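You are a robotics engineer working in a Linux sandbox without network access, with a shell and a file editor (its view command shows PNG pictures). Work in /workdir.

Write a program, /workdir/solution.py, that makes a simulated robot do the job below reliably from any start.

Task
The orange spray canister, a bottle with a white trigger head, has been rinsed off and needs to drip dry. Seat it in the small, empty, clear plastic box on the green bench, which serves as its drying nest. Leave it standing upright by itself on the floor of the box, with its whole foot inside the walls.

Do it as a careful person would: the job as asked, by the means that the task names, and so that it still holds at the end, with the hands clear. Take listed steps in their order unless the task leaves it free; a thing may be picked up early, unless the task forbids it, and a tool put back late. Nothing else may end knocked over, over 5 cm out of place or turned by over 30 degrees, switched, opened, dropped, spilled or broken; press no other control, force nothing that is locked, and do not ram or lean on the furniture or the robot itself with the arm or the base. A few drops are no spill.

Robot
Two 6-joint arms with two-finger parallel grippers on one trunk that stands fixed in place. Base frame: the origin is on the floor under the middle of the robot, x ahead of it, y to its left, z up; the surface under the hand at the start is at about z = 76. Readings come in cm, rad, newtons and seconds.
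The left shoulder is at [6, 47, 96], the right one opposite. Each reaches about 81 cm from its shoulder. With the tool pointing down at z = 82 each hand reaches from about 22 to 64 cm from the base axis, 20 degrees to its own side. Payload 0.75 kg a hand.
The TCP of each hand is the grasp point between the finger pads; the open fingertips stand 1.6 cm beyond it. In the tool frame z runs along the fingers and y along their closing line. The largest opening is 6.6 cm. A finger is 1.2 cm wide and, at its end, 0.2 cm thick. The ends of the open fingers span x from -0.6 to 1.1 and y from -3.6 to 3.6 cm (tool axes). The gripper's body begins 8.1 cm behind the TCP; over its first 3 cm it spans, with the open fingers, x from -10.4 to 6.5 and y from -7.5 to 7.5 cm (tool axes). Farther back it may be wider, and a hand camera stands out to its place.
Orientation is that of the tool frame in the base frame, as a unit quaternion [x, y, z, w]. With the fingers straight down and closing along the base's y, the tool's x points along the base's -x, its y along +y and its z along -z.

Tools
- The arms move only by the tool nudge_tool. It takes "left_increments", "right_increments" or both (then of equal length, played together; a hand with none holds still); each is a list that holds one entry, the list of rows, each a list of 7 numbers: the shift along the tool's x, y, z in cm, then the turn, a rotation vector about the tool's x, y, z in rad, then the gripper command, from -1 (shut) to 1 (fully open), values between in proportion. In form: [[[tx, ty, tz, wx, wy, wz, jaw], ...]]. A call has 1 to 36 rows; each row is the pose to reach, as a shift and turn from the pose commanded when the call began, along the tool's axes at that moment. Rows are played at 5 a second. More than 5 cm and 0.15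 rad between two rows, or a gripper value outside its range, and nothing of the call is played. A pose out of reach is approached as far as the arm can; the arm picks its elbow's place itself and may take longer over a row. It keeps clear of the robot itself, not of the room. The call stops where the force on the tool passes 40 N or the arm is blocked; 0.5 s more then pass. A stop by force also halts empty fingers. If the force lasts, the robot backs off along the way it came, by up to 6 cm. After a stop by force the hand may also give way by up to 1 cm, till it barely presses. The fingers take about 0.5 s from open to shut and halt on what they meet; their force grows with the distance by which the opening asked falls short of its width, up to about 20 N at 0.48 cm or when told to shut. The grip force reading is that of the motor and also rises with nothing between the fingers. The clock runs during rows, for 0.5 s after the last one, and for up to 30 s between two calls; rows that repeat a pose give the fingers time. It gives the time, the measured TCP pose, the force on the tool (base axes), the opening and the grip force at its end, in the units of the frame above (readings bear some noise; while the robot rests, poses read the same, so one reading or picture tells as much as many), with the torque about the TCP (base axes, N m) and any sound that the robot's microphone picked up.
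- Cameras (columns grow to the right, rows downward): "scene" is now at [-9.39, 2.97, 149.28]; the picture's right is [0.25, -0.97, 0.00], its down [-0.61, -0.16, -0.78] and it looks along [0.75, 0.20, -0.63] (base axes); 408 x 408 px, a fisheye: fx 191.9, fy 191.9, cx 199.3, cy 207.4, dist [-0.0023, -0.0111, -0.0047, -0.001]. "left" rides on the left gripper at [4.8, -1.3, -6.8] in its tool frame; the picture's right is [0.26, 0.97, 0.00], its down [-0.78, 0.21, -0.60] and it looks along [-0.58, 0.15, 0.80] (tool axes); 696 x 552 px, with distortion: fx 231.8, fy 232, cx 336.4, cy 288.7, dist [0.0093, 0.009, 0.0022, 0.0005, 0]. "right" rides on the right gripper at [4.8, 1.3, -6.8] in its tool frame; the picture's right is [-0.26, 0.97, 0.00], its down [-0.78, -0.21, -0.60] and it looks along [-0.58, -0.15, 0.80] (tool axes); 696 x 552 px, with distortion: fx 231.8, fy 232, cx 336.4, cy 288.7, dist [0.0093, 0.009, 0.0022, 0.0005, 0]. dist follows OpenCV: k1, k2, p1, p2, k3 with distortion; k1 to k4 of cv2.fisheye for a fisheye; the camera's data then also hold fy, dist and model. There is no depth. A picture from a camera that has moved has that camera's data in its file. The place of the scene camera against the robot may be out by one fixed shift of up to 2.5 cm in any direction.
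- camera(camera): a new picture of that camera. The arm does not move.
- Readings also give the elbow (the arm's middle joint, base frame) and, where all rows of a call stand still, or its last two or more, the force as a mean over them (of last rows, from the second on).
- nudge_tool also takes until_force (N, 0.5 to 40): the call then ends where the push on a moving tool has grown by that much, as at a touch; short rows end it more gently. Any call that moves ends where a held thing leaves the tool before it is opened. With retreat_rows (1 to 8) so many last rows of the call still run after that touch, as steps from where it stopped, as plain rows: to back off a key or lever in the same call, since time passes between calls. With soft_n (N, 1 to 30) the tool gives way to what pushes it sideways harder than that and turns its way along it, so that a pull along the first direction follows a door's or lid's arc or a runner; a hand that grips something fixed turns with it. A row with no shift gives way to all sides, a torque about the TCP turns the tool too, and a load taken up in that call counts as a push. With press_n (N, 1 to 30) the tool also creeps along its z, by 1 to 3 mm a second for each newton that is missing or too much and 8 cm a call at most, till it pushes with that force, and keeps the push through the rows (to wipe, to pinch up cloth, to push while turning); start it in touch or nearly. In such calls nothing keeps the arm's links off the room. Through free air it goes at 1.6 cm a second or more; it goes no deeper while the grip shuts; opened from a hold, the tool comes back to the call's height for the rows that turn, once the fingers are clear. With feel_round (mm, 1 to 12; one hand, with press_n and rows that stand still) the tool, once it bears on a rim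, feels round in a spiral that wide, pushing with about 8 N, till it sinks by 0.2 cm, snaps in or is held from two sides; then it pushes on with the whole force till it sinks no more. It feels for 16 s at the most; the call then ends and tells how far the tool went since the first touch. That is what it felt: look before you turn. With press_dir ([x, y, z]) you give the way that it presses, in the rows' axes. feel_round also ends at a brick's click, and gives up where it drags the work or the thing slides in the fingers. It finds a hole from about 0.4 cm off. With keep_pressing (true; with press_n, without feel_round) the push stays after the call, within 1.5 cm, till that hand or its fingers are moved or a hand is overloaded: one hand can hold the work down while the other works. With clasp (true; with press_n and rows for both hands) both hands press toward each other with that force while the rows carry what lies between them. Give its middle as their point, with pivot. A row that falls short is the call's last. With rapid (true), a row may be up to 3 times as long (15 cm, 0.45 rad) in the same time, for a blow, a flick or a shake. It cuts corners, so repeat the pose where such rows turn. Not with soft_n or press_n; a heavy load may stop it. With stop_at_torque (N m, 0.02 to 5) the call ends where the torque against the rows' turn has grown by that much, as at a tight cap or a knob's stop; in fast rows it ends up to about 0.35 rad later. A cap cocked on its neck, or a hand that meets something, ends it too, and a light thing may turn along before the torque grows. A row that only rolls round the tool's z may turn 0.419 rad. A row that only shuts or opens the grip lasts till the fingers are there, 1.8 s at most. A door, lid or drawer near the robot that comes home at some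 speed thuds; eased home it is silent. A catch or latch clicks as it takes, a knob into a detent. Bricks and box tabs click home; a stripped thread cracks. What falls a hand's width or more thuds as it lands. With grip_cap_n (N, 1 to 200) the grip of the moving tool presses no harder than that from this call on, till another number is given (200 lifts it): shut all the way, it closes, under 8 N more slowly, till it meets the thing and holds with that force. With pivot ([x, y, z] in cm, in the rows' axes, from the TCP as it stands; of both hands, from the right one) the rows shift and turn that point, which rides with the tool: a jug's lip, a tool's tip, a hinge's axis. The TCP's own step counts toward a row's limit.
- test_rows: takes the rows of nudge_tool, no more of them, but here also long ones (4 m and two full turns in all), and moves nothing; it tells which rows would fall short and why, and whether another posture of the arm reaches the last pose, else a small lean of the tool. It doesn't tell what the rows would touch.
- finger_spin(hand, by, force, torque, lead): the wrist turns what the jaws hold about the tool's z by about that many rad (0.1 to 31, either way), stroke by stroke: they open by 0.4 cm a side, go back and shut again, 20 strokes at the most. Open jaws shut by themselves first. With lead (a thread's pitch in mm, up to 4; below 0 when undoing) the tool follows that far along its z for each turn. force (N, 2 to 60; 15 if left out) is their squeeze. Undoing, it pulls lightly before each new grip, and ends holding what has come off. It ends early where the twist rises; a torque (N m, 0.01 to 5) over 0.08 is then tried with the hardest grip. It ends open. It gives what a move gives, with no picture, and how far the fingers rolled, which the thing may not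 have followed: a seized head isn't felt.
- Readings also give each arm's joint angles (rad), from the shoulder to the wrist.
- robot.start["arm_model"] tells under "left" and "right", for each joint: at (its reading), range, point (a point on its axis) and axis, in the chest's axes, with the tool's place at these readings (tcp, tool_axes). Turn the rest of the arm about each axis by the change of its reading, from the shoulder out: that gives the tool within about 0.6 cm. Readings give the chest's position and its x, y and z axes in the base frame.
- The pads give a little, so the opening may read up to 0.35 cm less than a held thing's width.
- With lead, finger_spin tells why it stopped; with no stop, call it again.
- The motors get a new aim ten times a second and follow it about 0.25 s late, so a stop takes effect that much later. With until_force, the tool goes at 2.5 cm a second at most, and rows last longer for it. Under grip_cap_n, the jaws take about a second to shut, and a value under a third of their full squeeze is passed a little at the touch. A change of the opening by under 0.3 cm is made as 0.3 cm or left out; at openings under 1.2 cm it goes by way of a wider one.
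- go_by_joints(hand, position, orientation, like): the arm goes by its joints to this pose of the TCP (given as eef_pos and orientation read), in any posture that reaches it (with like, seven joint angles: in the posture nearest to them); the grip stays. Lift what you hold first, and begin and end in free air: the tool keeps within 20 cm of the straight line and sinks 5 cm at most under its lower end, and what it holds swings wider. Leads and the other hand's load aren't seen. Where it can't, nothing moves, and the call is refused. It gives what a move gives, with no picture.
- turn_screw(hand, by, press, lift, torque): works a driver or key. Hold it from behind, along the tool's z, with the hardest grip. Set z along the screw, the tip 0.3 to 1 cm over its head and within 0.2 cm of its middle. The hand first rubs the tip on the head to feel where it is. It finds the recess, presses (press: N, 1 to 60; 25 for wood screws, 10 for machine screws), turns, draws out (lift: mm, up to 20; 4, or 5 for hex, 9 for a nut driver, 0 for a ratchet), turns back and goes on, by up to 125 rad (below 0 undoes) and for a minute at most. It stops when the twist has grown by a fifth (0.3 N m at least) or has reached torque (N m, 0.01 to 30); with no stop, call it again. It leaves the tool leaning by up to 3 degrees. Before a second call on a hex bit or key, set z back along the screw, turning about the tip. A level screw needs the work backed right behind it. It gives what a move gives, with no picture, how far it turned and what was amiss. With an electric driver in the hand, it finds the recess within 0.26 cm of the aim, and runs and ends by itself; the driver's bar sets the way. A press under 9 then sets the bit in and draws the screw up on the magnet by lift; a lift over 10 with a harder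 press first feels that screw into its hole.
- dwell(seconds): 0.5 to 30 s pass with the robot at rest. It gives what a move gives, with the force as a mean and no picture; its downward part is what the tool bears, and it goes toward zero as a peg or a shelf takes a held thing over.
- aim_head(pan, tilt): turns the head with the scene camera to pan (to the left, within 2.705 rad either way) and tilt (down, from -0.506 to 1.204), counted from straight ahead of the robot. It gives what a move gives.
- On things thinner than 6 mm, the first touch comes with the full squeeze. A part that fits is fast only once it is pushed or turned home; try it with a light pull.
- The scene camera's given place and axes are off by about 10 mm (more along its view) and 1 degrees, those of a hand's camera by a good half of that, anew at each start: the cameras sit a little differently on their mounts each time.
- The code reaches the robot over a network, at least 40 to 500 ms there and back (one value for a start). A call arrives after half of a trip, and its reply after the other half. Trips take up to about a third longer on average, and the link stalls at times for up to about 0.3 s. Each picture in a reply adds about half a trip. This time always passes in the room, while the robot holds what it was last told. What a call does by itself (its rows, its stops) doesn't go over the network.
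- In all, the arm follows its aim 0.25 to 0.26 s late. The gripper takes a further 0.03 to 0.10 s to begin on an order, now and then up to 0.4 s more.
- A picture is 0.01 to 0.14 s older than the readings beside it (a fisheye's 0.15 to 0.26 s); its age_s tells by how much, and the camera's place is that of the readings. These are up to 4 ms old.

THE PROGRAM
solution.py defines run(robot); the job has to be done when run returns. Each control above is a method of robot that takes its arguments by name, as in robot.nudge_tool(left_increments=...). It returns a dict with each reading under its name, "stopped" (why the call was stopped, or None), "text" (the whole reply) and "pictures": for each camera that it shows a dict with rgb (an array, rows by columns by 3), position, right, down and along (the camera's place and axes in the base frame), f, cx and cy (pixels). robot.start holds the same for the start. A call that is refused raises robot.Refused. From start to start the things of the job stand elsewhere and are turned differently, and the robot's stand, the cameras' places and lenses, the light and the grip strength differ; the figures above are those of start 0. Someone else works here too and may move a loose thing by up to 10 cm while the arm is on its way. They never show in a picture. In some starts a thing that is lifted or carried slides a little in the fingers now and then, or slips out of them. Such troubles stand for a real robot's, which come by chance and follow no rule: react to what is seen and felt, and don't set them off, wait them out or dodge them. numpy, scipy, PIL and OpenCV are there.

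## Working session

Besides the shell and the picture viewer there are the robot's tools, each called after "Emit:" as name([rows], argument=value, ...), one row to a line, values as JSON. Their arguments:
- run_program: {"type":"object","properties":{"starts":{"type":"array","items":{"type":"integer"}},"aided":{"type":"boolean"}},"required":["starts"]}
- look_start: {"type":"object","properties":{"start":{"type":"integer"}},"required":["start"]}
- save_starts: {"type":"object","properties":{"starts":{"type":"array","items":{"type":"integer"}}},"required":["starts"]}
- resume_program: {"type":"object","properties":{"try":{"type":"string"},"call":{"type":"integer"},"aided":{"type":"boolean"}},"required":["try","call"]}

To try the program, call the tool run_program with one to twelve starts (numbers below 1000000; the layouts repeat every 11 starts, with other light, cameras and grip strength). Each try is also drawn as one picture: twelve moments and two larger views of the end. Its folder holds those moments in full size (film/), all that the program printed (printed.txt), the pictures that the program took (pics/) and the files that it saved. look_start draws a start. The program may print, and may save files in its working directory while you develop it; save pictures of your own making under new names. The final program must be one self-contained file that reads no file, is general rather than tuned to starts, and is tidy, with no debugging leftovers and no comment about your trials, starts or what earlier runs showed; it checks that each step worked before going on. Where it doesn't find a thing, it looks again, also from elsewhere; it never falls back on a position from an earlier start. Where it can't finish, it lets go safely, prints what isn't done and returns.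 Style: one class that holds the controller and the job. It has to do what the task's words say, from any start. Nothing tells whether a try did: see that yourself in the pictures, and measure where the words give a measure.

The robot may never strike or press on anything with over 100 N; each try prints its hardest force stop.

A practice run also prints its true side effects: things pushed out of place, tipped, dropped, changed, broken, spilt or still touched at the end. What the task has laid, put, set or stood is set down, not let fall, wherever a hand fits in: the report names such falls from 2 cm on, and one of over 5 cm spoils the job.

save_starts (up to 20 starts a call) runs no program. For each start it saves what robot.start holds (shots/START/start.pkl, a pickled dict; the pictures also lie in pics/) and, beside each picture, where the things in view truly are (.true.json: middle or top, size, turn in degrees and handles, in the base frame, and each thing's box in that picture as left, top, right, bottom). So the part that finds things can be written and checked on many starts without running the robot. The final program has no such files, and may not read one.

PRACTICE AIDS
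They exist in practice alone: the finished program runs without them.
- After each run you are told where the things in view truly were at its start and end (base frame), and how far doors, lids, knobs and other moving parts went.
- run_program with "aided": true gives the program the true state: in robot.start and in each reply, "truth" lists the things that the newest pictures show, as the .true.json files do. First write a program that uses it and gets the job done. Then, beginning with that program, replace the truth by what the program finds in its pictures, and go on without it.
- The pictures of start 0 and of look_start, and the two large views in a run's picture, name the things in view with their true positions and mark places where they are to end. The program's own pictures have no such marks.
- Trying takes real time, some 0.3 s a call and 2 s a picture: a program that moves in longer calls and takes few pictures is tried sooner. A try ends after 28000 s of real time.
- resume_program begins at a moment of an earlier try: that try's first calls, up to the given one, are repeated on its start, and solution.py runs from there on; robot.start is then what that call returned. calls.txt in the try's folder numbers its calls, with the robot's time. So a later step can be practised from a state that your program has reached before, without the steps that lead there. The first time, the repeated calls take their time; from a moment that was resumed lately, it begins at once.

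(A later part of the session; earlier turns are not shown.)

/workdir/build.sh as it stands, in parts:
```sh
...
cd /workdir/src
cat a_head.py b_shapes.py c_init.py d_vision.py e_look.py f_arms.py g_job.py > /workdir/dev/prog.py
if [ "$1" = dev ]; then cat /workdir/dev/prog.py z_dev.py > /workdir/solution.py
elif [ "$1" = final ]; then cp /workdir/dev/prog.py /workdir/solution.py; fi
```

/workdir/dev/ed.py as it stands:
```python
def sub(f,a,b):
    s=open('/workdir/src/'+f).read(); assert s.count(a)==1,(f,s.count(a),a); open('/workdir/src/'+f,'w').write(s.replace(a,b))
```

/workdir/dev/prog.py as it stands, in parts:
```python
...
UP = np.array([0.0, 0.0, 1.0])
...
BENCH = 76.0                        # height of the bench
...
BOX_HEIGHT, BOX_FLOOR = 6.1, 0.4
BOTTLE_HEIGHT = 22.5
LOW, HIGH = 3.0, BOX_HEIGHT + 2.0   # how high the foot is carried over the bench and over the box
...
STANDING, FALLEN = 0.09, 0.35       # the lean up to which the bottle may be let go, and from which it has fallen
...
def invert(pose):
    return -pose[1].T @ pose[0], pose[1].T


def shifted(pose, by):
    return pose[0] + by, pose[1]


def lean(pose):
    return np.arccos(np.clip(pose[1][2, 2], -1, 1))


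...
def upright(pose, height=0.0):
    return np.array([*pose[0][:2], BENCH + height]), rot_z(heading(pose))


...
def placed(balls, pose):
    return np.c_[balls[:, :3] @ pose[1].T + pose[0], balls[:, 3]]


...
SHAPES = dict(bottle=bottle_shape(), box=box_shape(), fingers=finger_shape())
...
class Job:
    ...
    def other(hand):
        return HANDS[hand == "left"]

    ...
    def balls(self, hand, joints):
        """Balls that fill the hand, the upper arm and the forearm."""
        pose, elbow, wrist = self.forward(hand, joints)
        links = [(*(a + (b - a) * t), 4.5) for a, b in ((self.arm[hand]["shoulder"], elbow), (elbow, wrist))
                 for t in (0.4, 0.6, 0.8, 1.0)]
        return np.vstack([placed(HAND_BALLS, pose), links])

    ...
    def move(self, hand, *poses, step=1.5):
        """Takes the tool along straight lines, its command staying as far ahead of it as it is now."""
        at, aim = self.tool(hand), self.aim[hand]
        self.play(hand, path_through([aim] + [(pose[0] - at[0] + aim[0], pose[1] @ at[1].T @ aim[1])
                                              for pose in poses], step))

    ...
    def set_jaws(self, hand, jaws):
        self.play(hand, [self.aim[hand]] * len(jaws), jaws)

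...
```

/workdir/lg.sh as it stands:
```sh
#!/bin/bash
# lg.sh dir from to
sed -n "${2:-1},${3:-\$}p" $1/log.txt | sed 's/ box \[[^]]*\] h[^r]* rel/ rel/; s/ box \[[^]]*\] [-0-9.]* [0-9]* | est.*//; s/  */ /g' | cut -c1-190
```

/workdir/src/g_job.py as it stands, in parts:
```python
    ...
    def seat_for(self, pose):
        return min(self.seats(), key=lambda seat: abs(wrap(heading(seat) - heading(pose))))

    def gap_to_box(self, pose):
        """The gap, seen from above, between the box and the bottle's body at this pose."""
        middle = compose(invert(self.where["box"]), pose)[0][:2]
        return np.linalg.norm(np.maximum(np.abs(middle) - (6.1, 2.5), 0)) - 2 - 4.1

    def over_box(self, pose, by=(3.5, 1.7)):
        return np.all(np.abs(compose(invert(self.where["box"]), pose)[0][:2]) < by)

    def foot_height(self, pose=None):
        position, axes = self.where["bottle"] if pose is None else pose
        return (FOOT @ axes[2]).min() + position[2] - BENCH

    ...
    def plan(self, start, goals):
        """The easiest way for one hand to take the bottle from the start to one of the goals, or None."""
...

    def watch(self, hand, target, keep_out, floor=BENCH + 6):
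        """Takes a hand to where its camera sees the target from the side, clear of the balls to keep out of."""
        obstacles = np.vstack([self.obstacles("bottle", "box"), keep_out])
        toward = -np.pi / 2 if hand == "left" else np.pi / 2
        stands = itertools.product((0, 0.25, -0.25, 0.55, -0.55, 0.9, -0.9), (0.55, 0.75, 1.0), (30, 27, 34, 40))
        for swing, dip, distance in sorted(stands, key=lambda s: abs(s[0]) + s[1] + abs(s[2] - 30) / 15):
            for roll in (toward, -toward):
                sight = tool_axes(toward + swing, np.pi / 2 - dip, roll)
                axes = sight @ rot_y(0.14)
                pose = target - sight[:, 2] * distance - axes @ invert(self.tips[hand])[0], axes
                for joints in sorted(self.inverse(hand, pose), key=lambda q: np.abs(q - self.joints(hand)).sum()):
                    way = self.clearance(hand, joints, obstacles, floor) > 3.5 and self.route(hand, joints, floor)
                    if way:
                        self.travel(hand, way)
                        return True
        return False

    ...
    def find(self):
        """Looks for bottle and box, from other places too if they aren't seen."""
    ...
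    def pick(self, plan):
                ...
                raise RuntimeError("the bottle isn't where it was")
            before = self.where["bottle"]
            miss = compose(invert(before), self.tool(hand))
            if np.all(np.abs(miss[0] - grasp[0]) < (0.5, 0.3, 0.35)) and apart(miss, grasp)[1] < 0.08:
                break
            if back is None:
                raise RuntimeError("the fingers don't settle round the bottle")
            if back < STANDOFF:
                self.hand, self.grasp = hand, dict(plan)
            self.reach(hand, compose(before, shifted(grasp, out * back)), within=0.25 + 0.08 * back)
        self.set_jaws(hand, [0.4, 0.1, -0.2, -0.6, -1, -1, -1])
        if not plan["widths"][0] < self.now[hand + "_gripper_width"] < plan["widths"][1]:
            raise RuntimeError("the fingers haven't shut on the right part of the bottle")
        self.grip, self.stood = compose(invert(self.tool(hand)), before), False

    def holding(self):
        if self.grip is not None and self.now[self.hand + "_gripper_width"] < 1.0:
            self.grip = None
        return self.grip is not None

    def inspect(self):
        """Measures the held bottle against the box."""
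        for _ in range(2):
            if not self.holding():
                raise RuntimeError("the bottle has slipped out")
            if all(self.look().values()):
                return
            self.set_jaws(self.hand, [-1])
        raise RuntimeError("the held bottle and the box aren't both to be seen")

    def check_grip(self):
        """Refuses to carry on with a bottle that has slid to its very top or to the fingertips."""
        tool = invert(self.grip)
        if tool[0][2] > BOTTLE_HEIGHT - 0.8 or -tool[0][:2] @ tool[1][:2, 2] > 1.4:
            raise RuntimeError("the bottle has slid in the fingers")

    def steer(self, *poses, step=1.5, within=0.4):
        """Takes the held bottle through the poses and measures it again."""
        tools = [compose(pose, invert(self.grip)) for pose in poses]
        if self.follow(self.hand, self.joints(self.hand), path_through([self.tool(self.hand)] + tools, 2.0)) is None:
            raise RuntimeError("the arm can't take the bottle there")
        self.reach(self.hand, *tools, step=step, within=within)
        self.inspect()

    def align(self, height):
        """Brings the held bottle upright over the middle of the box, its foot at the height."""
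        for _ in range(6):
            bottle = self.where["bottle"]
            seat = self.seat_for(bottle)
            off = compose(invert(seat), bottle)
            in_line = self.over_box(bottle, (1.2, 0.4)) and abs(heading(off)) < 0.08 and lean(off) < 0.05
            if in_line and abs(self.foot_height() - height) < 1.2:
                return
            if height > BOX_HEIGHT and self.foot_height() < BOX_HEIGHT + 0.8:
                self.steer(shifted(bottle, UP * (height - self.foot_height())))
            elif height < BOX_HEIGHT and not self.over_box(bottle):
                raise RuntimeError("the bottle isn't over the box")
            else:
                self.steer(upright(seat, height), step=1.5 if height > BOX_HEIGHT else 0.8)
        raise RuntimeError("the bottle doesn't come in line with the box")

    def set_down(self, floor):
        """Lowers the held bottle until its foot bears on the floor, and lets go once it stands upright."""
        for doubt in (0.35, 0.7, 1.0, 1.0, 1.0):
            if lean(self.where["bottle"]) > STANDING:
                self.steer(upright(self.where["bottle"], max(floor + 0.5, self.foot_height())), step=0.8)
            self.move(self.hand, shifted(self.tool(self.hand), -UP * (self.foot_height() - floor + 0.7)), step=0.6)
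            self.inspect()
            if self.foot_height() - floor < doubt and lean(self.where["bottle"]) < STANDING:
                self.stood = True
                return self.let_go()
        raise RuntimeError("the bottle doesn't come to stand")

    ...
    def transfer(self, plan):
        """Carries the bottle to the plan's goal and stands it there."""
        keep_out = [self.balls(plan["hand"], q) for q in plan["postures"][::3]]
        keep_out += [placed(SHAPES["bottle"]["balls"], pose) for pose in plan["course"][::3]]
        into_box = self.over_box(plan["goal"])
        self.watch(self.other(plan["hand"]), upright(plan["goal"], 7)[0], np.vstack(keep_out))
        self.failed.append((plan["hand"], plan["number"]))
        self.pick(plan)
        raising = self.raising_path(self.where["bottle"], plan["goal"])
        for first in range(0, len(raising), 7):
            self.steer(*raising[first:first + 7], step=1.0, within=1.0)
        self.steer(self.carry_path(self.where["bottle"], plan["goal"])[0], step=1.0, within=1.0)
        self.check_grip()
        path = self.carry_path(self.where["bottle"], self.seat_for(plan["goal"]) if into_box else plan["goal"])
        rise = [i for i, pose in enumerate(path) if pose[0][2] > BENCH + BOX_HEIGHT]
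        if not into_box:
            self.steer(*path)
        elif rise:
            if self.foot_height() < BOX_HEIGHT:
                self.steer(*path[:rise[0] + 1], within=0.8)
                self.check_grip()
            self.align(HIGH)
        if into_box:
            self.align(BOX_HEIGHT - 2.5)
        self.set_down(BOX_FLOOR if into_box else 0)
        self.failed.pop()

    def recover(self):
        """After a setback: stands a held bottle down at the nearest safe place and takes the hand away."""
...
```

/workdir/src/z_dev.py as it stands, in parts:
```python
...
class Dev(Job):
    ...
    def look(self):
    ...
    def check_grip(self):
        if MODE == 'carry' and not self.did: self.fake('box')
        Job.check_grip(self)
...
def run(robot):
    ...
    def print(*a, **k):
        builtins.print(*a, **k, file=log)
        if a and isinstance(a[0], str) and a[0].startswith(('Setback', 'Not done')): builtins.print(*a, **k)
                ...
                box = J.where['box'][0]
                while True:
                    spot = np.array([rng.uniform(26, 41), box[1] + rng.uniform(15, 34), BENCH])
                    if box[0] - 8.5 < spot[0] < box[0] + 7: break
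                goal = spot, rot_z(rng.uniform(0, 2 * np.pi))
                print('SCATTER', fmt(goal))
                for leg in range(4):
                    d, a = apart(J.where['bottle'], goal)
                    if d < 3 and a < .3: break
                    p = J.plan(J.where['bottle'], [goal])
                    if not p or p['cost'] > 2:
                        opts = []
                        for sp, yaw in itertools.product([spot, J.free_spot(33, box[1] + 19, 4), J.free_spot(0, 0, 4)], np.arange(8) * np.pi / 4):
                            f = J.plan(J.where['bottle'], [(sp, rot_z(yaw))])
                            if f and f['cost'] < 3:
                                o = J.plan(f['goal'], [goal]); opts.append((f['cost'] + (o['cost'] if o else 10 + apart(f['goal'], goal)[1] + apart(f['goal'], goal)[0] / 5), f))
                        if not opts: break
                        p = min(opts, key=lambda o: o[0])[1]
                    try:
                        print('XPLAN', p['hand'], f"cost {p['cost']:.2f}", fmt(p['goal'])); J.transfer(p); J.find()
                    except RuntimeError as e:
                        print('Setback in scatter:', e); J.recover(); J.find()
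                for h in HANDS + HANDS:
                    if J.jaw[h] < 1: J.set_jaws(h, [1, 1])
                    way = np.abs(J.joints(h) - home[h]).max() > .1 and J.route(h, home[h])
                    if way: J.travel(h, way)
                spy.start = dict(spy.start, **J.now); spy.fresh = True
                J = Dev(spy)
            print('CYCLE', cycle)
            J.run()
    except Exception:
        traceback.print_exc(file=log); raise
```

```bash
cd /workdir/dev && python3 - <<'E'
from ed import sub
sub('g_job.py','''    def watch(self, hand, target, keep_out, floor=BENCH + 6):
        """Takes a hand to where its camera sees the target from the side, clear of the balls to keep out of."""
''','''    def watch(self, hand, target, keep_out, floor=BENCH + 6, variety=0.0):
        """Takes a hand to where its camera sees the target from the side, clear of the balls to keep out of."""
        def awkward(stand):
            return abs(stand[0]) + stand[1] + abs(stand[2] - 30) / 15 + variety * self.dice.random()

''')
sub('g_job.py','''sorted(stands, key=lambda s: abs(s[0]) + s[1] + abs(s[2] - 30) / 15):''','''sorted(stands, key=awkward):''')
sub('g_job.py','''        """Measures the held bottle against the box."""
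        for _ in range(2):
            if not self.holding():
                raise RuntimeError("the bottle has slipped out")
            if all(self.look().values()):
                return
            self.set_jaws(self.hand, [-1])
        raise RuntimeError("the held bottle and the box aren't both to be seen")
''','''        """Measures the held bottle, and the box if it is over that, looking from elsewhere too if need be."""
        for attempt in range(4):
            if attempt > 1:
                self.watch(self.other(self.hand), *self.grasp["lookout"], variety=3.0)
            if attempt:
                self.set_jaws(self.hand, [-1])
            if not self.holding():
                raise RuntimeError("the bottle has slipped out")
            seen = self.look()
            if seen["bottle"] and (seen["box"] or self.gap_to_box(self.where["bottle"]) > 0):
                return
        raise RuntimeError("the held bottle or the box under it isn't to be seen")
''')
sub('g_job.py','''        """Refuses to carry on with a bottle that has slid to its very top or to the fingertips."""
        tool = invert(self.grip)
        if tool[0][2] > BOTTLE_HEIGHT - 0.8 or -tool[0][:2] @ tool[1][:2, 2] > 1.4:
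''','''        """Refuses to carry on with a bottle that has slid past its collar, to its very top or to the fingertips."""
        tool = invert(self.grip)
        if tool[0][2] > min(self.grasp["pose"][0][2] + 2.3, BOTTLE_HEIGHT - 0.8) or -tool[0][:2] @ tool[1][:2, 2] > 1.4:
''')
sub('g_job.py','''    def align(self, height):
        """Brings the held bottle upright over the middle of the box, its foot at the height."""
        for _ in range(6):
            bottle = self.where["bottle"]
            seat = self.seat_for(bottle)
''','''    def align(self, goal, height):
        """Brings the held bottle upright over the seat that is turned like the goal, its foot at the height."""
        for _ in range(6):
            bottle, seat = self.where["bottle"], self.seat_for(goal)
''')
sub('g_job.py','''        for doubt in (0.35, 0.7, 1.0, 1.0, 1.0):
            if lean(self.where["bottle"]) > STANDING:
                self.steer(upright(self.where["bottle"], max(floor + 0.5, self.foot_height())), step=0.8)
            self.move(self.hand, shifted(self.tool(self.hand), -UP * (self.foot_height() - floor + 0.7)), step=0.6)
            self.inspect()
            if self.foot_height() - floor < doubt and lean(self.where["bottle"]) < STANDING:
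''','''        height = np.inf
        for doubt in (0.35, 0.7, 1.0, 1.0, 1.0):
            if lean(self.where["bottle"]) > STANDING:
                self.steer(upright(self.where["bottle"], max(floor + 0.5, self.foot_height())), step=0.8)
                height = np.inf
            self.move(self.hand, shifted(self.tool(self.hand), -UP * (self.foot_height() - floor + 0.7)), step=0.6)
            self.inspect()
            before, height = height, self.foot_height() - floor
            sinks_no_more = before - 0.3 < height < 1.8
            if (height < doubt or sinks_no_more) and lean(self.where["bottle"]) < STANDING:
''')
sub('g_job.py','''        keep_out = [self.balls(plan["hand"], q) for q in plan["postures"][::3]]
        keep_out += [placed(SHAPES["bottle"]["balls"], pose) for pose in plan["course"][::3]]
        into_box = self.over_box(plan["goal"])
        self.watch(self.other(plan["hand"]), upright(plan["goal"], 7)[0], np.vstack(keep_out))
        self.failed''','''        into_box = self.over_box(plan["goal"])
        plan["lookout"] = self.lookout(plan)
        self.watch(self.other(plan["hand"]), *plan["lookout"])
        self.failed''')
sub('g_job.py','''    def watch(self, hand''','''    def lookout(self, plan):
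        """What the idle hand is to look at, so as to see both the goal and the box, and what it is to keep out of."""
        target, side = upright(plan["goal"], 7)[0], 1 if plan["hand"] == "left" else -1
        target[1] -= side * max(0, side * (target[1] - self.where["box"][0][1]) - 19)
        return target, np.vstack([self.balls(plan["hand"], q) for q in plan["postures"][::3]]
                                 + [placed(SHAPES["bottle"]["balls"], pose) for pose in plan["course"][::3]])

    def watch(self, hand''')
sub('g_job.py','''                self.check_grip()
            self.align(HIGH)
        if into_box:
            self.align(BOX_HEIGHT - 2.5)
''','''                self.check_grip()
            self.align(plan["goal"], HIGH)
        if into_box:
            self.align(plan["goal"], BOX_HEIGHT - 2.5)
''')
sub('g_job.py','''                self.align(HIGH)
            return self.set_down''','''                self.align(bottle, HIGH)
            return self.set_down''')
sub('g_job.py','self.hand, self.grasp = hand, dict(plan)','self.hand, self.grasp = hand, plan')
sub('z_dev.py','''                        print('Setback in scatter:', e); J.recover(); J.find()
''','''                        print('Setback in scatter:', e)
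                        for _ in range(3):
                            try: J.recover(); J.find(); break
                            except RuntimeError as e: print('Setback in scatter recover:', e)
''')
sub('z_dev.py','''                    if d < 3 and a < .3: break
''','''                    if (d < 3 and a < .3) or (leg > 1 and d < 3): break
''')
E
cd .. && ./build.sh dev && awk 'length>120{print FILENAME": "FNR": "length}' src/[a-g]*.py; python3 -c "import solution"; rm -rf runs/00[2-7]_*/look_*.pkl
```

```text
(no output)
```

Emit:
run_program(starts=[118,100,113,75,16,41], aided=true)

```text
start 118: the program ran to its end; ended at 930 s after 527 calls; force stops 0; side effects: none; picture: runs/018_start118/film.png
truly, at the start (base frame, cm): glue remover spray middle [29.5, 31.9, 87.2], turned 48.0 degrees; sample box top [33.0, 0.0, 76.4], turned -90.0 degrees; glue remover spray trigger middle [27.5, 29.6, 94.0], turned to -0.0 degrees (shut 0.0, open 20.0); clear lidded box middle [33.0, 0.0, 79.0], turned -90.0 degrees; hand roller middle [51.0, -8.7, 77.2], turned -90.0 degrees; plastic cover middle [49.8, 13.0, 77.6], turned -90.0 degrees; plastic cover middle [49.9, 29.4, 77.6], turned -94.0 degrees; plastic cover middle [51.3, 13.1, 77.6], turned -90.0 degrees; plastic cover middle [52.8, 13.1, 77.6], turned -90.0 degrees; grooved jig number 5 middle [56.5, 45.0, 76.8], turned -87.0 degrees; roller wheel middle [51.0, -15.0, 77.5], turned to 0.4 degrees (shut 0.0, open 360.0); plastic cover middle [54.3, 13.1, 77.6], turned -90.0 degrees; plastic cover middle [55.8, 12.8, 77.6], turned -90.0 degrees; grooved jig number 6 middle [56.5, 13.0, 76.8], turned -90.0 degrees; plastic cover middle [57.2, 12.9, 77.6], turned -90.0 degrees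; grooved jig number 7 middle [56.5, 29.0, 76.8], turned -94.0 degrees
truly, at the end (base frame, cm): glue remover spray middle [33.1, 1.0, 87.6], turned -91.0 degrees; sample box top [33.0, 0.0, 76.4], turned -90.0 degrees; glue remover spray trigger middle [33.2, 4.0, 94.4], turned to -0.0 degrees (shut 0.0, open 20.0); roller wheel middle [51.0, -15.0, 77.5], turned to 0.4 degrees (shut 0.0, open 360.0); hand roller middle [51.0, -8.7, 77.2], turned -90.0 degrees; clear lidded box middle [33.0, 0.0, 79.0], turned -90.0 degrees; press ram middle [62.0, -33.0, 87.5], slid to 0.0 (shut 0.0, open 2.8); clear key middle [61.0, -7.2, 78.6], slid to -0.0 (shut 0.0, open 0.2); plus-one key middle [61.0, -3.3, 78.6], slid to -0.0 (shut 0.0, open 0.2); press lever middle [60.9, -37.0, 107.8], turned to -0.0 degrees (shut 0.0, open 80.0); strip counter middle [63.0, -5.0, 77.3], turned -90.0 degrees; plastic cover middle [49.8, 13.0, 77.6], turned -90.0 degrees; plastic cover middle [51.3, 13.1, 77.6], turned -90.0 degrees; plastic cover middle [52.8, 13.1, 77.6], turned -90.0 degrees; plastic cover middle [54.3, 13.1, 77.6], turned -90.0 degrees; right-hand length of amber tape middle [71.8, 10.0, 116.1], its own corners [[71.8, 11.5, 106.6], [71.8, 8.5, 106.6], [71.8, 8.5, 125.6], [71.8, 11.5, 125.6]], 3% lying open
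truly, parts that move: glue remover spray trigger turns from 0 (shut) to 20 (open) degrees: -0 at the start, -0 to -0 on the way, -0 at the end; roller wheel turns from 0 (shut) to 360 (open) degrees: 0.4 at the start, 0.4 to 0.4 on the way, 0.4 at the end; plus-one key slides from 0 (shut) to 2 (open) mm: -0 at the start, -0 to -0 on the way, -0 at the end; clear key slides from 0 (shut) to 2 (open) mm: -0 at the start, -0 to -0 on the way, -0 at the end; press ram slides from 0 (shut) to 28 (open) mm: 0 at the start, 0 to 0 on the way, 0 at the end; press lever turns from 0 (shut) to 80 (open) degrees: -0 at the start, -0 to -0 on the way, -0 at the end; second tape reel turns from 0 (shut) to 360 (open) degrees: 0 at the start, 0 to 0 on the way, 0 at the end

start 100: the program ran to its end; ended at 827 s after 646 calls; force stops 0; side effects: none; picture: runs/018_start100/film.png
truly, at the start (base frame, cm): glue remover spray middle [40.4, 6.4, 87.2], turned 144.0 degrees; sample box top [38.0, -10.0, 76.4], turned -90.0 degrees; clear lidded box middle [38.0, -10.0, 79.0], turned -90.0 degrees; hand roller middle [56.0, -18.7, 77.2], turned -90.0 degrees; roller wheel middle [56.0, -25.0, 77.5], turned to 0.4 degrees (shut 0.0, open 360.0); plastic cover middle [54.9, 19.4, 77.6], turned -94.0 degrees; plastic cover middle [56.3, 19.2, 77.6], turned -94.0 degrees; plastic cover middle [57.8, 19.1, 77.6], turned -94.0 degrees; plastic cover middle [54.8, 3.0, 77.6], turned -90.0 degrees; plastic cover middle [56.3, 3.1, 77.6], turned -90.0 degrees; plastic cover middle [59.3, 19.3, 77.6], turned -94.0 degrees; plastic cover middle [57.8, 3.1, 77.6], turned -90.0 degrees; plastic cover middle [60.8, 19.1, 77.6], turned -94.0 degrees; plastic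 cover middle [59.3, 3.1, 77.6], turned -90.0 degrees; plastic cover middle [62.2, 18.8, 77.6], turned -94.0 degrees; grooved jig number 7 middle [61.5, 19.0, 76.8], turned -94.0 degrees
truly, at the end (base frame, cm): glue remover spray middle [37.8, -10.7, 87.6], turned 85.0 degrees; sample box top [38.0, -10.0, 76.4], turned -90.0 degrees; plastic cover middle [54.8, 3.0, 77.6], turned -90.0 degrees; plastic cover middle [54.9, 19.4, 77.6], turned -94.0 degrees; plastic cover middle [56.3, 3.1, 77.6], turned -90.0 degrees; plastic cover middle [56.3, 19.2, 77.6], turned -94.0 degrees; plastic cover middle [57.8, 3.1, 77.6], turned -90.0 degrees; plastic cover middle [57.8, 19.1, 77.6], turned -94.0 degrees; plastic cover middle [59.3, 3.1, 77.6], turned -90.0 degrees; plastic cover middle [59.3, 19.3, 77.6], turned -94.0 degrees; plastic cover middle [60.8, 2.8, 77.6], turned -90.0 degrees; plastic cover middle [60.8, 19.1, 77.6], turned -94.0 degrees; clear lidded box middle [38.0, -10.0, 79.0], turned -90.0 degrees; grooved jig number 6 middle [61.5, 3.0, 76.8], turned -90.0 degrees; plastic cover middle [62.2, 2.9, 77.6], turned -90.0 degrees; plastic cover middle [62.2, 18.8, 77.6], turned -94.0 degrees
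truly, parts that move: roller wheel turns from 0 (shut) to 360 (open) degrees: 0.4 at the start, 0.4 to 0.4 on the way, 0.4 at the end; plus-one key slides from 0 (shut) to 2 (open) mm: -0 at the start, -0 to -0 on the way, -0 at the end; clear key slides from 0 (shut) to 2 (open) mm: -0 at the start, -0 to -0 on the way, -0 at the end; glue remover spray trigger turns from 0 (shut) to 20 (open) degrees: -0 at the start, -0 to -0 on the way, -0 at the end; press ram slides from 0 (shut) to 28 (open) mm: 0 at the start, 0 to 0 on the way, 0 at the end; press lever turns from 0 (shut) to 80 (open) degrees: -0 at the start, -0 to -0 on the way, -0 at the end; second tape reel turns from 0 (shut) to 360 (open) degrees: 0 at the start, 0 to 0 on the way, 0 at the end; dial turns from 0 (shut) to 355 (open) degrees: 0 at the start, 0 to 0 on the way, 0 at the end

start 113: the program ran to its end; ended at 1003 s after 675 calls; force stops 0; side effects: none; picture: runs/018_start113/film.png
truly, at the start (base frame, cm): glue remover spray middle [34.9, 16.9, 87.2], turned -116.0 degrees; sample box top [43.0, -15.0, 76.4], turned -90.0 degrees; glue remover spray trigger middle [36.2, 19.6, 94.0], turned to -0.0 degrees (shut 0.0, open 20.0); clear lidded box middle [43.0, -15.0, 79.0], turned -90.0 degrees; plastic cover middle [59.9, 14.4, 77.6], turned -94.0 degrees; plastic cover middle [61.3, 14.2, 77.6], turned -94.0 degrees; plastic cover middle [59.8, -2.0, 77.6], turned -90.0 degrees; plastic cover middle [62.8, 14.1, 77.6], turned -94.0 degrees; plastic cover middle [61.3, -1.9, 77.6], turned -90.0 degrees; hand roller middle [61.0, -23.8, 77.2], turned -90.0 degrees; plastic cover middle [64.3, 14.3, 77.6], turned -94.0 degrees; plastic cover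 middle [62.8, -2.0, 77.6], turned -90.0 degrees; plastic cover middle [65.8, 14.1, 77.6], turned -94.0 degrees; plastic cover middle [64.3, -2.0, 77.6], turned -90.0 degrees; roller wheel middle [61.0, -30.0, 77.5], turned to 0.4 degrees (shut 0.0, open 360.0); grooved jig number 7 middle [66.5, 14.0, 76.8], turned -94.0 degrees
truly, at the end (base frame, cm): glue remover spray middle [42.9, -15.7, 87.6], turned 88.0 degrees; sample box top [43.0, -15.0, 76.4], turned -90.0 degrees; plastic cover middle [59.9, 14.4, 77.6], turned -94.0 degrees; plastic cover middle [61.3, 14.2, 77.6], turned -94.0 degrees; plastic cover middle [62.8, 14.1, 77.6], turned -94.0 degrees; plastic cover middle [59.8, -2.0, 77.6], turned -90.0 degrees; plastic cover middle [61.3, -1.9, 77.6], turned -90.0 degrees; plastic cover middle [64.3, 14.3, 77.6], turned -94.0 degrees; plastic cover middle [62.8, -2.0, 77.6], turned -90.0 degrees; plastic cover middle [65.8, 14.1, 77.6], turned -94.0 degrees; plastic cover middle [64.3, -2.0, 77.6], turned -90.0 degrees; plastic cover middle [67.2, 13.8, 77.6], turned -94.0 degrees; grooved jig number 7 middle [66.5, 14.0, 76.8], turned -94.0 degrees; plastic cover middle [65.8, -2.2, 77.6], turned -90.0 degrees; chipped cover middle [68.8, 14.4, 77.6], turned -94.0 degrees; grooved jig number 6 middle [66.5, -2.0, 76.8], turned -90.0 degrees
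truly, parts that move: glue remover spray trigger turns from 0 (shut) to 20 (open) degrees: -0 at the start, -0 to -0 on the way, -0 at the end; roller wheel turns from 0 (shut) to 360 (open) degrees: 0.4 at the start, 0.4 to 0.4 on the way, 0.4 at the end; plus-one key slides from 0 (shut) to 2 (open) mm: -0 at the start, -0 to -0 on the way, -0 at the end; clear key slides from 0 (shut) to 2 (open) mm: -0 at the start, -0 to -0 on the way, -0 at the end; dial turns from 0 (shut) to 355 (open) degrees: 0 at the start, 0 to 0 on the way, 0 at the end; press ram slides from 0 (shut) to 28 (open) mm: 0 at the start, 0 to 0 on the way, 0 at the end; press lever turns from 0 (shut) to 80 (open) degrees: -0 at the start, -0 to -0 on the way, -0 at the end
Setback: the bottle isn't where it was
Setback: the bottle isn't where it was

start 75: the program ran to its end; ended at 1620 s after 851 calls; force stops 1, the hardest at 40 N; side effects: none; picture: runs/018_start75/film.png
truly, at the start (base frame, cm): glue remover spray middle [34.0, 18.7, 87.2], turned 6.0 degrees; sample box top [33.0, -5.0, 76.4], turned -90.0 degrees; glue remover spray trigger middle [30.9, 18.4, 94.0], turned to -0.0 degrees (shut 0.0, open 20.0); plastic cover middle [49.9, 24.4, 77.6], turned -94.0 degrees; plastic cover middle [51.3, 24.2, 77.6], turned -94.0 degrees; plastic cover middle [52.8, 24.1, 77.6], turned -94.0 degrees; grooved jig number 5 middle [56.5, 40.0, 76.8], turned -87.0 degrees; plastic cover middle [54.3, 24.3, 77.6], turned -94.0 degrees; plastic cover middle [55.8, 24.1, 77.6], turned -94.0 degrees; plastic cover middle [57.2, 23.8, 77.6], turned -94.0 degrees; chipped cover middle [58.8, 24.4, 77.6], turned -94.0 degrees; grooved jig number 7 middle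 [56.5, 24.0, 76.8], turned -94.0 degrees; second running amber tape middle [69.3, 50.0, 96.3], its own corners [[47.5, 51.5, 76.0], [47.5, 48.5, 76.0], [73.0, 48.5, 104.8], [73.0, 51.5, 104.8]], 54% lying open; clear lidded box middle [33.0, -5.0, 79.0], turned -90.0 degrees; plastic cover middle [49.8, 8.0, 77.6], turned -90.0 degrees; plastic cover middle [51.3, 8.1, 77.6], turned -90.0 degrees
truly, at the end (base frame, cm): glue remover spray middle [33.9, -7.3, 87.6], turned 98.0 degrees; sample box top [33.4, -6.8, 76.4], turned -84.0 degrees; glue remover spray trigger middle [34.3, -10.3, 94.4], turned to -0.0 degrees (shut 0.0, open 20.0); roller wheel middle [51.0, -20.0, 77.5], turned to 0.4 degrees (shut 0.0, open 360.0); hand roller middle [51.0, -13.8, 77.2], turned -90.0 degrees; clear lidded box middle [33.4, -6.8, 79.0], turned -84.0 degrees; press ram middle [62.0, -38.0, 87.5], slid to 0.0 (shut 0.0, open 2.8); clear key middle [61.0, -12.2, 78.6], slid to -0.0 (shut 0.0, open 0.2); press lever middle [60.9, -42.0, 107.8], turned to -0.0 degrees (shut 0.0, open 80.0); plus-one key middle [61.0, -8.3, 78.6], slid to -0.0 (shut 0.0, open 0.2); strip counter middle [63.0, -10.0, 77.3], turned -90.0 degrees; plastic cover middle [49.8, 8.0, 77.6], turned -90.0 degrees; plastic cover middle [51.3, 8.1, 77.6], turned -90.0 degrees; plastic cover middle [52.8, 8.0, 77.6], turned -90.0 degrees; plastic cover middle [54.3, 8.0, 77.6], turned -90.0 degrees; plastic cover middle [55.8, 7.8, 77.6], turned -90.0 degrees
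truly, parts that move: glue remover spray trigger turns from 0 (shut) to 20 (open) degrees: -0 at the start, -0 to -0 on the way, -0 at the end; roller wheel turns from 0 (shut) to 360 (open) degrees: 0.4 at the start, 0.4 to 0.4 on the way, 0.4 at the end; plus-one key slides from 0 (shut) to 2 (open) mm: -0 at the start, -0 to -0 on the way, -0 at the end; clear key slides from 0 (shut) to 2 (open) mm: -0 at the start, -0 to -0 on the way, -0 at the end; press ram slides from 0 (shut) to 28 (open) mm: 0 at the start, 0 to 0 on the way, 0 at the end; press lever turns from 0 (shut) to 80 (open) degrees: -0 at the start, -0 to -0 on the way, -0 at the end; second tape reel turns from 0 (shut) to 360 (open) degrees: 0 at the start, 0 to 0 on the way, 0 at the end; dial turns from 0 (shut) to 355 (open) degrees: 0 at the start, 0 to 0 on the way, 0 at the end
Setback in scatter: the bottle has slid in the fingers
Setback in scatter: the held bottle or the box under it isn't to be seen
Setback in scatter recover: the held bottle or the box under it isn't to be seen
Setback in scatter recover: the held bottle or the box under it isn't to be seen
Setback in scatter recover: the held bottle or the box under it isn't to be seen
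Setback in scatter: the left hand was stopped: stopped (left hand): the force on the tool passed its limit at 40 N (the readings are from after the stop); the commanded pose is now the measured one
Setback in scatter recover: the held bottle or the box under it isn't to be seen
Setback in scatter recover: the held bottle or the box under it isn't to be seen
Setback in scatter recover: the held bottle or the box under it isn't to be seen
Setback in scatter: the bottle isn't where it was
Setback in scatter recover: the bottle has slipped out
Setback in scatter: the left hand has no free way to the bottle
Setback in scatter: the left hand has no free way to the bottle
Setback in scatter: the left hand was stopped: stopped in row 1 (left hand): the held thing left the tool; the commanded pose is now the measured one
Setback in scatter: the held bottle or the box under it isn't to be seen

start 16: the program crashed; ended at 0 s after 0 calls; force stops 0; side effects: none; picture: runs/018_start16/film.png
truly, at the start (base frame, cm): glue remover spray middle [26.8, 17.0, 87.2], turned 94.0 degrees; sample box top [33.0, 0.0, 76.4], turned -90.0 degrees; glue remover spray trigger middle [27.0, 14.0, 94.0], turned to -0.0 degrees (shut 0.0, open 20.0); clear lidded box middle [33.0, 0.0, 79.0], turned -90.0 degrees; plastic cover middle [49.9, 29.4, 77.6], turned -94.0 degrees; plastic cover middle [51.3, 29.2, 77.6], turned -94.0 degrees; plastic cover middle [52.8, 29.1, 77.6], turned -94.0 degrees; plastic cover middle [49.8, 13.0, 77.6], turned -90.0 degrees; plastic cover middle [54.3, 29.3, 77.6], turned -94.0 degrees; plastic cover middle [51.3, 13.1, 77.6], turned -90.0 degrees; plastic cover middle [55.8, 29.1, 77.6], turned -94.0 degrees; plastic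 cover middle [52.8, 13.0, 77.6], turned -90.0 degrees; hand roller middle [51.0, -8.8, 77.2], turned -90.0 degrees; plastic cover middle [57.2, 28.8, 77.6], turned -94.0 degrees; grooved jig number 7 middle [56.5, 29.0, 76.8], turned -94.0 degrees; plastic cover middle [54.3, 13.0, 77.6], turned -90.0 degrees
truly, at the end (base frame, cm): glue remover spray middle [26.8, 17.0, 87.2], turned 94.0 degrees; sample box top [33.0, 0.0, 76.4], turned -90.0 degrees; glue remover spray trigger middle [27.0, 14.0, 94.0], turned to -0.0 degrees (shut 0.0, open 20.0); clear lidded box middle [33.0, 0.0, 79.0], turned -90.0 degrees; plastic cover middle [49.9, 29.4, 77.6], turned -94.0 degrees; plastic cover middle [51.3, 29.2, 77.6], turned -94.0 degrees; plastic cover middle [52.8, 29.1, 77.6], turned -94.0 degrees; plastic cover middle [49.8, 13.0, 77.6], turned -90.0 degrees; plastic cover middle [54.3, 29.3, 77.6], turned -94.0 degrees; plastic cover middle [51.3, 13.1, 77.6], turned -90.0 degrees; plastic cover middle [55.8, 29.1, 77.6], turned -94.0 degrees; plastic cover middle [52.8, 13.0, 77.6], turned -90.0 degrees; hand roller middle [51.0, -8.8, 77.2], turned -90.0 degrees; plastic cover middle [57.2, 28.8, 77.6], turned -94.0 degrees; grooved jig number 7 middle [56.5, 29.0, 76.8], turned -94.0 degrees; plastic cover middle [54.3, 13.0, 77.6], turned -90.0 degrees
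truly, parts that move: glue remover spray trigger turns from 0 (shut) to 20 (open) degrees: -0 at the start, -0 to -0 on the way, -0 at the end
Traceback (most recent call last):
  File "solution.py", line 1226, in run
    home = {h: min(home[h], key=lambda q: np.abs(q - J.joints(h)).sum()) for h in HANDS}
               ~~~^^^^^^^^^^^^^^^^^^^^^^^^^^^^^^^^^^^^^^^^^^^^^^^^^^^^^^
ValueError: min() iterable argument is empty

start 41: the program crashed; ended at 0 s after 0 calls; force stops 0; side effects: none; picture: runs/018_start41/film.png
truly, at the start (base frame, cm): glue remover spray middle [29.5, 31.9, 87.2], turned 48.0 degrees; sample box top [33.0, 0.0, 76.4], turned -90.0 degrees; clear lidded box middle [33.0, 0.0, 79.0], turned -90.0 degrees; glue remover spray trigger middle [27.5, 29.6, 94.0], turned to -0.0 degrees (shut 0.0, open 20.0); plastic cover middle [49.8, 13.0, 77.6], turned -90.0 degrees; plastic cover middle [51.3, 13.1, 77.6], turned -90.0 degrees; hand roller middle [51.0, -8.7, 77.2], turned -90.0 degrees; plastic cover middle [52.8, 13.1, 77.6], turned -90.0 degrees; plastic cover middle [54.3, 13.1, 77.6], turned -90.0 degrees; plastic cover middle [55.8, 12.8, 77.6], turned -90.0 degrees; roller wheel middle [51.0, -15.0, 77.5], turned to 0.4 degrees (shut 0.0, open 360.0); grooved jig number 6 middle [56.5, 13.0, 76.8], turned -90.0 degrees; plastic cover middle [57.2, 12.9, 77.6], turned -90.0 degrees; plastic cover middle [58.7, 12.9, 77.6], turned -90.0 degrees; plus-one key middle [61.0, -3.3, 78.6], slid to -0.0 (shut 0.0, open 0.2); plastic cover middle [60.2, 13.1, 77.6], turned -90.0 degrees
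truly, at the end (base frame, cm): glue remover spray middle [29.5, 31.9, 87.2], turned 48.0 degrees; sample box top [33.0, 0.0, 76.4], turned -90.0 degrees; clear lidded box middle [33.0, 0.0, 79.0], turned -90.0 degrees; glue remover spray trigger middle [27.5, 29.6, 94.0], turned to -0.0 degrees (shut 0.0, open 20.0); plastic cover middle [49.8, 13.0, 77.6], turned -90.0 degrees; plastic cover middle [51.3, 13.1, 77.6], turned -90.0 degrees; hand roller middle [51.0, -8.7, 77.2], turned -90.0 degrees; plastic cover middle [52.8, 13.1, 77.6], turned -90.0 degrees; plastic cover middle [54.3, 13.1, 77.6], turned -90.0 degrees; plastic cover middle [55.8, 12.8, 77.6], turned -90.0 degrees; roller wheel middle [51.0, -15.0, 77.5], turned to 0.4 degrees (shut 0.0, open 360.0); grooved jig number 6 middle [56.5, 13.0, 76.8], turned -90.0 degrees; plastic cover middle [57.2, 12.9, 77.6], turned -90.0 degrees; plastic cover middle [58.7, 12.9, 77.6], turned -90.0 degrees; plus-one key middle [61.0, -3.3, 78.6], slid to -0.0 (shut 0.0, open 0.2); plastic cover middle [60.2, 13.1, 77.6], turned -90.0 degrees
truly, parts that move: glue remover spray trigger turns from 0 (shut) to 20 (open) degrees: -0 at the start, -0 to -0 on the way, -0 at the end; roller wheel turns from 0 (shut) to 360 (open) degrees: 0.4 at the start, 0.4 to 0.4 on the way, 0.4 at the end; plus-one key slides from 0 (shut) to 2 (open) mm: -0 at the start, -0 to -0 on the way, -0 at the end
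Traceback (most recent call last):
  File "solution.py", line 1226, in run
    home = {h: min(home[h], key=lambda q: np.abs(q - J.joints(h)).sum()) for h in HANDS}
               ~~~^^^^^^^^^^^^^^^^^^^^^^^^^^^^^^^^^^^^^^^^^^^^^^^^^^^^^^
ValueError: min() iterable argument is empty
```

```bash
cd /workdir && python3 cy.py runs/018_start{118,100,113}; n=$(grep -n -m1 "slid in the" runs/018_start75/log.txt | cut -d: -f1); ./lg.sh runs/018_start75 $((n-11)) $((n+75)) | grep -v "^ #.* J " | cut -c1-150
```

```text
018_start118 
   (30,32,48) Pl0.5 Pl0.6 OK dx-0.1 dy0.8 z87.6 tilt0 box0.0,0.0 170s 
   (29,30,-99) Pl0.1 OK dx0.1 dy0.8 z87.6 tilt0 box0.0,0.0 84s 
   (33,33,-90) Pl0.1 OK dx-0.1 dy0.9 z87.6 tilt0 box0.0,0.0 89s z24.8 z20.4 
   (26,18,-69) Pl1.3 OK dx0.1 dy1.0 z87.6 tilt0 box0.0,0.0 90s 
018_start100 
   (40,6,144) Pl0.2 Pr0.4 OK dx0.2 dy-0.8 z87.6 tilt0 box0.0,0.0 134s z16.5 z16.5 z16.6 
   (29,22,-80) Pl0.0 z18.2 Pr0.3 OK dx0.7 dy1.2 z87.6 tilt0 box0.0,0.0 138s 
   (30,6,-34) Pr0.4 z16.3 OK dx0.0 dy0.6 z87.6 tilt0 box0.0,0.0 79s 
   (33,18,178) Pl0.4 Pr0.0 OK dx-0.2 dy-0.7 z87.6 tilt0 box0.0,0.0 143s 
018_start113 
   (35,17,-116) Pl0.1 Pr0.0 {Setback: the bottle isn't where it was} Pr0.1 OK dx-0.2 dy1.1 z87.6 tilt0 box0.0,0.0 170s 
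   (36,6,-14) Pl0.3 Pr0.0 OK dx0.5 dy1.2 z87.6 tilt0 box0.0,0.0 153s 
   (36,1,112) Pr0.1 OK dx0.0 dy-0.6 z87.6 tilt0 box0.0,0.0 81s 
   (40,3,125) Pr0.6 {Setback: the bottle isn't where it was} Pl0.1 Pr0.0 OK dx-0.1 dy-0.7 z87.6 tilt0 box0.0,0.0 206s 
L25 #140 3.0s box/r:0.46(21) box/s:0.53(53)
 bottle [33.38 -5.43 84.38] h86 l0.3 rel [ 0.06 -0.42 8.38] h-4 l0.3 tcp [ 0.06 -0.06 14.49] z [-0.98 -0.02 -0.18]
 TRUE [33.6, -4.3, 92.8] yaw -93.0 tilt 3 foot 81.3
 #145 l 1 t=262.6 [33.4 -5.37 99.46] F[ 4. -6. -12.] w=2.93 g=32.6 
L26 #148 2.8s bot/r:0.72(173) bot/s:0.50(73) box/r:0.84(92) box/s:0.67(58)
 bottle [33.95 -6.02 82.17] h88 l2.8 rel [-0.69 -0.64 6.09] h-3 l2.9 tcp [-0.17 0.36 17.29] z [-0.98 0.02 -0.22]
 TRUE [33.7, -4.4, 93.3] yaw -93.0 tilt 3 foot 81.8
Setback in scatter: the bottle has slid in the fingers
L27 #151 2.7s bot/l:0.52(112) bot/r:0.72(175) bot/s:0.50(74) box/r:0.84(93) box/s:0.69(61)
 bottle [34.05 -6. 82.21] h88 l3.2 rel [-0.72 -0.68 6.2 ] h-3 l3.4 tcp [-0.41 0.09 17.23] z [-0.98 -0.02 -0.22]
 TRUE [33.7, -4.4, 93.5] yaw -93.0 tilt 3 foot 82.0
 #152 l 2 t=273.1 [ 33.41 -5.36 100.64] F[ 1. -0. -17.] w=2.93 g=32.8 
 #153 l 1 t=274.2 [ 33.44 -5.42 101.61] F[ 1. 0. -16.] w=2.93 g=32.5 
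L28 #156 2.1s bot/l:0.53(112) bot/r:0.58(183) bot/s:0.52(80) box/r:0.84(93) box/s:0.68(59)
 bottle [34.06 -6.04 84.25] h87 l3.5 rel [-0.74 -0.63 8.23] h-3 l3.6 tcp [-0.43 0.06 17.43] z [-0.98 -0.02 -0.21]
 TRUE [33.7, -4.4, 95.5] yaw -93.0 tilt 3 foot 84.1
 #157 l 1 t=279.4 [ 33.23 -5.92 102.28] F[ 15. -16. -12.] w=2.93 g=33.1 
 #158 l 1 t=280.5 [ 32.76 -5.75 101.43] F[ 14. -17. -12.] w=2.93 g=33.0 
L29 #161 1.6s bot/l:0.56(128) bot/r:0.71(194) bot/s:0.53(76) box/r:0.84(98) box/s:0.70(60)
 bottle [33.09 -5.1 83.92] h91 l0.6 rel [0.27 0.13 7.9 ] h0 l0.6 tcp [-0.49 0. 17.42] z [-0.98 0.02 -0.22]
 TRUE [32.9, -4.2, 95.3] yaw -90.0 tilt 1 foot 83.9
 #162 l 14 t=287.7 [32.4 -5.41 95.99] F[ 2. -4. 2.] w=2.9 g=33.2 
L30 #165 1.6s bot/l:0.55(123) bot/r:0.74(168) bot/s:0.54(73) box/r:0.85(106) box/s:0.65(51)
 bottle [33.28 -5.12 77.86] h90 l1.6 rel [ 0.2 -0.18 1.84] h0 l1.6 tcp [-0.56 0.1 18.09] z [-0.98 0.01 -0.2 ]
 TRUE [32.8, -3.9, 89.1] yaw -90.0 tilt 2 foot 77.7
 #166 l 4 t=293.0 [32.39 -5.47 94.5 ] F[ 0. -1. 5.] w=2.9 g=32.8 
L31 #169 1.4s bot/l:0.55(124) bot/r:0.76(169) bot/s:0.53(71) box/r:0.86(110) box/s:0.58(47)
 bottle [33.28 -5.14 76.41] h90 l1.6 rel [ 0.16 -0.2 0.39] h0 l1.7 tcp [-0.53 0.12 18.13] z [-0.98 0.02 -0.18]
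 TRUE [32.8, -4.0, 87.7] yaw -90.0 tilt 2 foot 76.3
 #170 l 1 t=297.3 [32.38 -5.46 94.5 ] F[-1. 1. 6.] w=2.9 g=33.3 
 #171 l 7 t=301.1 [32.49 -5.44 94.45] F[ 0. -0. -1.] w=6.6 g=0.1 
 #172 l 11 t=304.2 [ 32.31 3.41 100.6 ] F[ -1. 0. -11.] w=6.6 g=0.0 
L32 #175 2.2s bot/l:0.69(123) bot/r:0.79(169) bot/s:0.57(84) box/r:0.86(110) box/s:0.67(54)
 bottle [33.34 -5.11 76.36] h90 l0.3 rel [ 0.16 -0.21 0.34] h-1 l0.3 
 TRUE [33.2, -4.2, 87.6] yaw -90.0 tilt 0 foot 76.4
XPLAN left cost 0.29 [33. 13.79 76. ] h45 l0.0
L33 #186 3.4s bot/l:0.73(139) bot/s:0.58(66)
 bottle [33.29 -4.93 76.45] h90 l0.1 rel [ 0.33 -0.15 0.42] h-0 l0.2 
 TRUE [33.2, -4.2, 87.6] yaw -90.0 tilt 0 foot 76.4
 #187 l 5 t=332.4 [33.59 4.45 95.06] F[ 1. -4. 7.] w=6.6 g=0.1 
L34 #190 1.6s bot/l:0.74(149) bot/s:0.60(68) box/l:0.80(39) box/s:0.53(35)
 bottle [33.22 -4.9 76.32] h90 l0.3 rel [ 0.08 -0.19 0.27] h0 l0.4 
 TRUE [33.2, -4.2, 87.6] yaw -90.0 tilt 0 foot 76.4
 #191 l 5 t=337.7 [32.88 -0.57 91.62] F[-9. 12. 4.] w=6.6 g=0.1 
 #192 l 1 t=339.0 [33.19 -1.09 92.3 ] F[-9. 10. 4.] w=6.6 g=0.0 
L35 #195 3.1s bot/l:0.75(211) bot/s:0.61(69)
 bottle [33.16 -5.14 76.45] h90 l0.3 rel [-0.16 -0.13 0.41] h-0 l0.2 tcp [ 4.03 -0.13 16.04] z [-0.94 -0. -0.34]
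 TRUE [33.2, -4.2, 87.6] yaw -90.0 tilt 0 foot 76.4
 #196 l 3 t=345.4 [33. -4.86 91.07] F[-10. 12. 4.] w=6.6 g=0.0 
L36 #199 2.7s bot/l:0.68(167) bot/s:0.55(58)
 bottle [33.14 -5.2 76.43] h90 l0.7 rel [-0.22 -0.11 0.38] h-0 l0.6 tcp [ 0.22 0.05 14.79] z [-0.93 -0.01 -0.37]
 TRUE [33.2, -4.2, 87.6] yaw -90.0 tilt 0 foot 76.4
 #200 l 7 t=353.0 [33.05 -5.07 91.12] F[-7. 7. 6.] w=2.84 g=32.5 
 #201 l 8 t=355.5 [32.89 -4.97 94.87] F[ 1. 1. -16.] w=3.01 g=33.2 
 #202 l 4 t=357.2 [33.15 -5.44 99.32] F[ 2. 0. -7.] w=2.38 g=32.9 
L37 #205 3.5s 
 bottle [33.45 -5.54 84.63] h90 l0.4 rel [-0.58 -0.43 8.58] h-0 l0.4 tcp [ 0.01 -0. 14.84] z [-0.93 -0.01 -0.37]
 TRUE [33.3, -3.0, 87.7] yaw -89.0 tilt 1 foot 76.5
 #206 l 1 t=363.6 [33.19 -5.55 99.67] F[ 2. -2. -11.] w=2.38 g=32.7 
L38 #209 3.4s 
 bottle [33.58 -5.74 84.98] h90 l0.9 rel [-0.78 -0.55 8.93] h-0 l0.8 tcp [ 0.01 -0. 14.84] z [-0.93 -0.01 -0.37]
 TRUE [33.4, -3.2, 88.1] yaw -89.0 tilt 1 foot 76.7
 #211 l 1 t=371.2 [33.19 -5.61 99.96] F[ 3. -3. -10.] w=2.38 g=33.2 
L39 #214 3.5s 
 bottle [33.65 -5.85 85.27] h90 l1.2 rel [-0.88 -0.62 9.22] h-0 l1.1 tcp [ 0.01 -0. 14.84] z [-0.93 -0.01 -0.37]
 TRUE [33.5, -3.3, 88.3] yaw -89.0 tilt 1 foot 76.9
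 #218 l 1 t=382.4 [ 33.14 -5.62 100.25] F[ 3. -4. -9.] w=2.38 g=33.0 
L40 #221 3.4s 
 bottle [33.65 -5.92 85.57] h90 l1.6 rel [-0.95 -0.63 9.52] h-1 l1.5 tcp [ 0.01 -0. 14.84] z [-0.93 -0.01 -0.37]
 TRUE [33.5, -3.4, 88.6] yaw -89.0 tilt 2 foot 77.1
Setback in scatter: the held bottle or the box under it isn't to be seen
```

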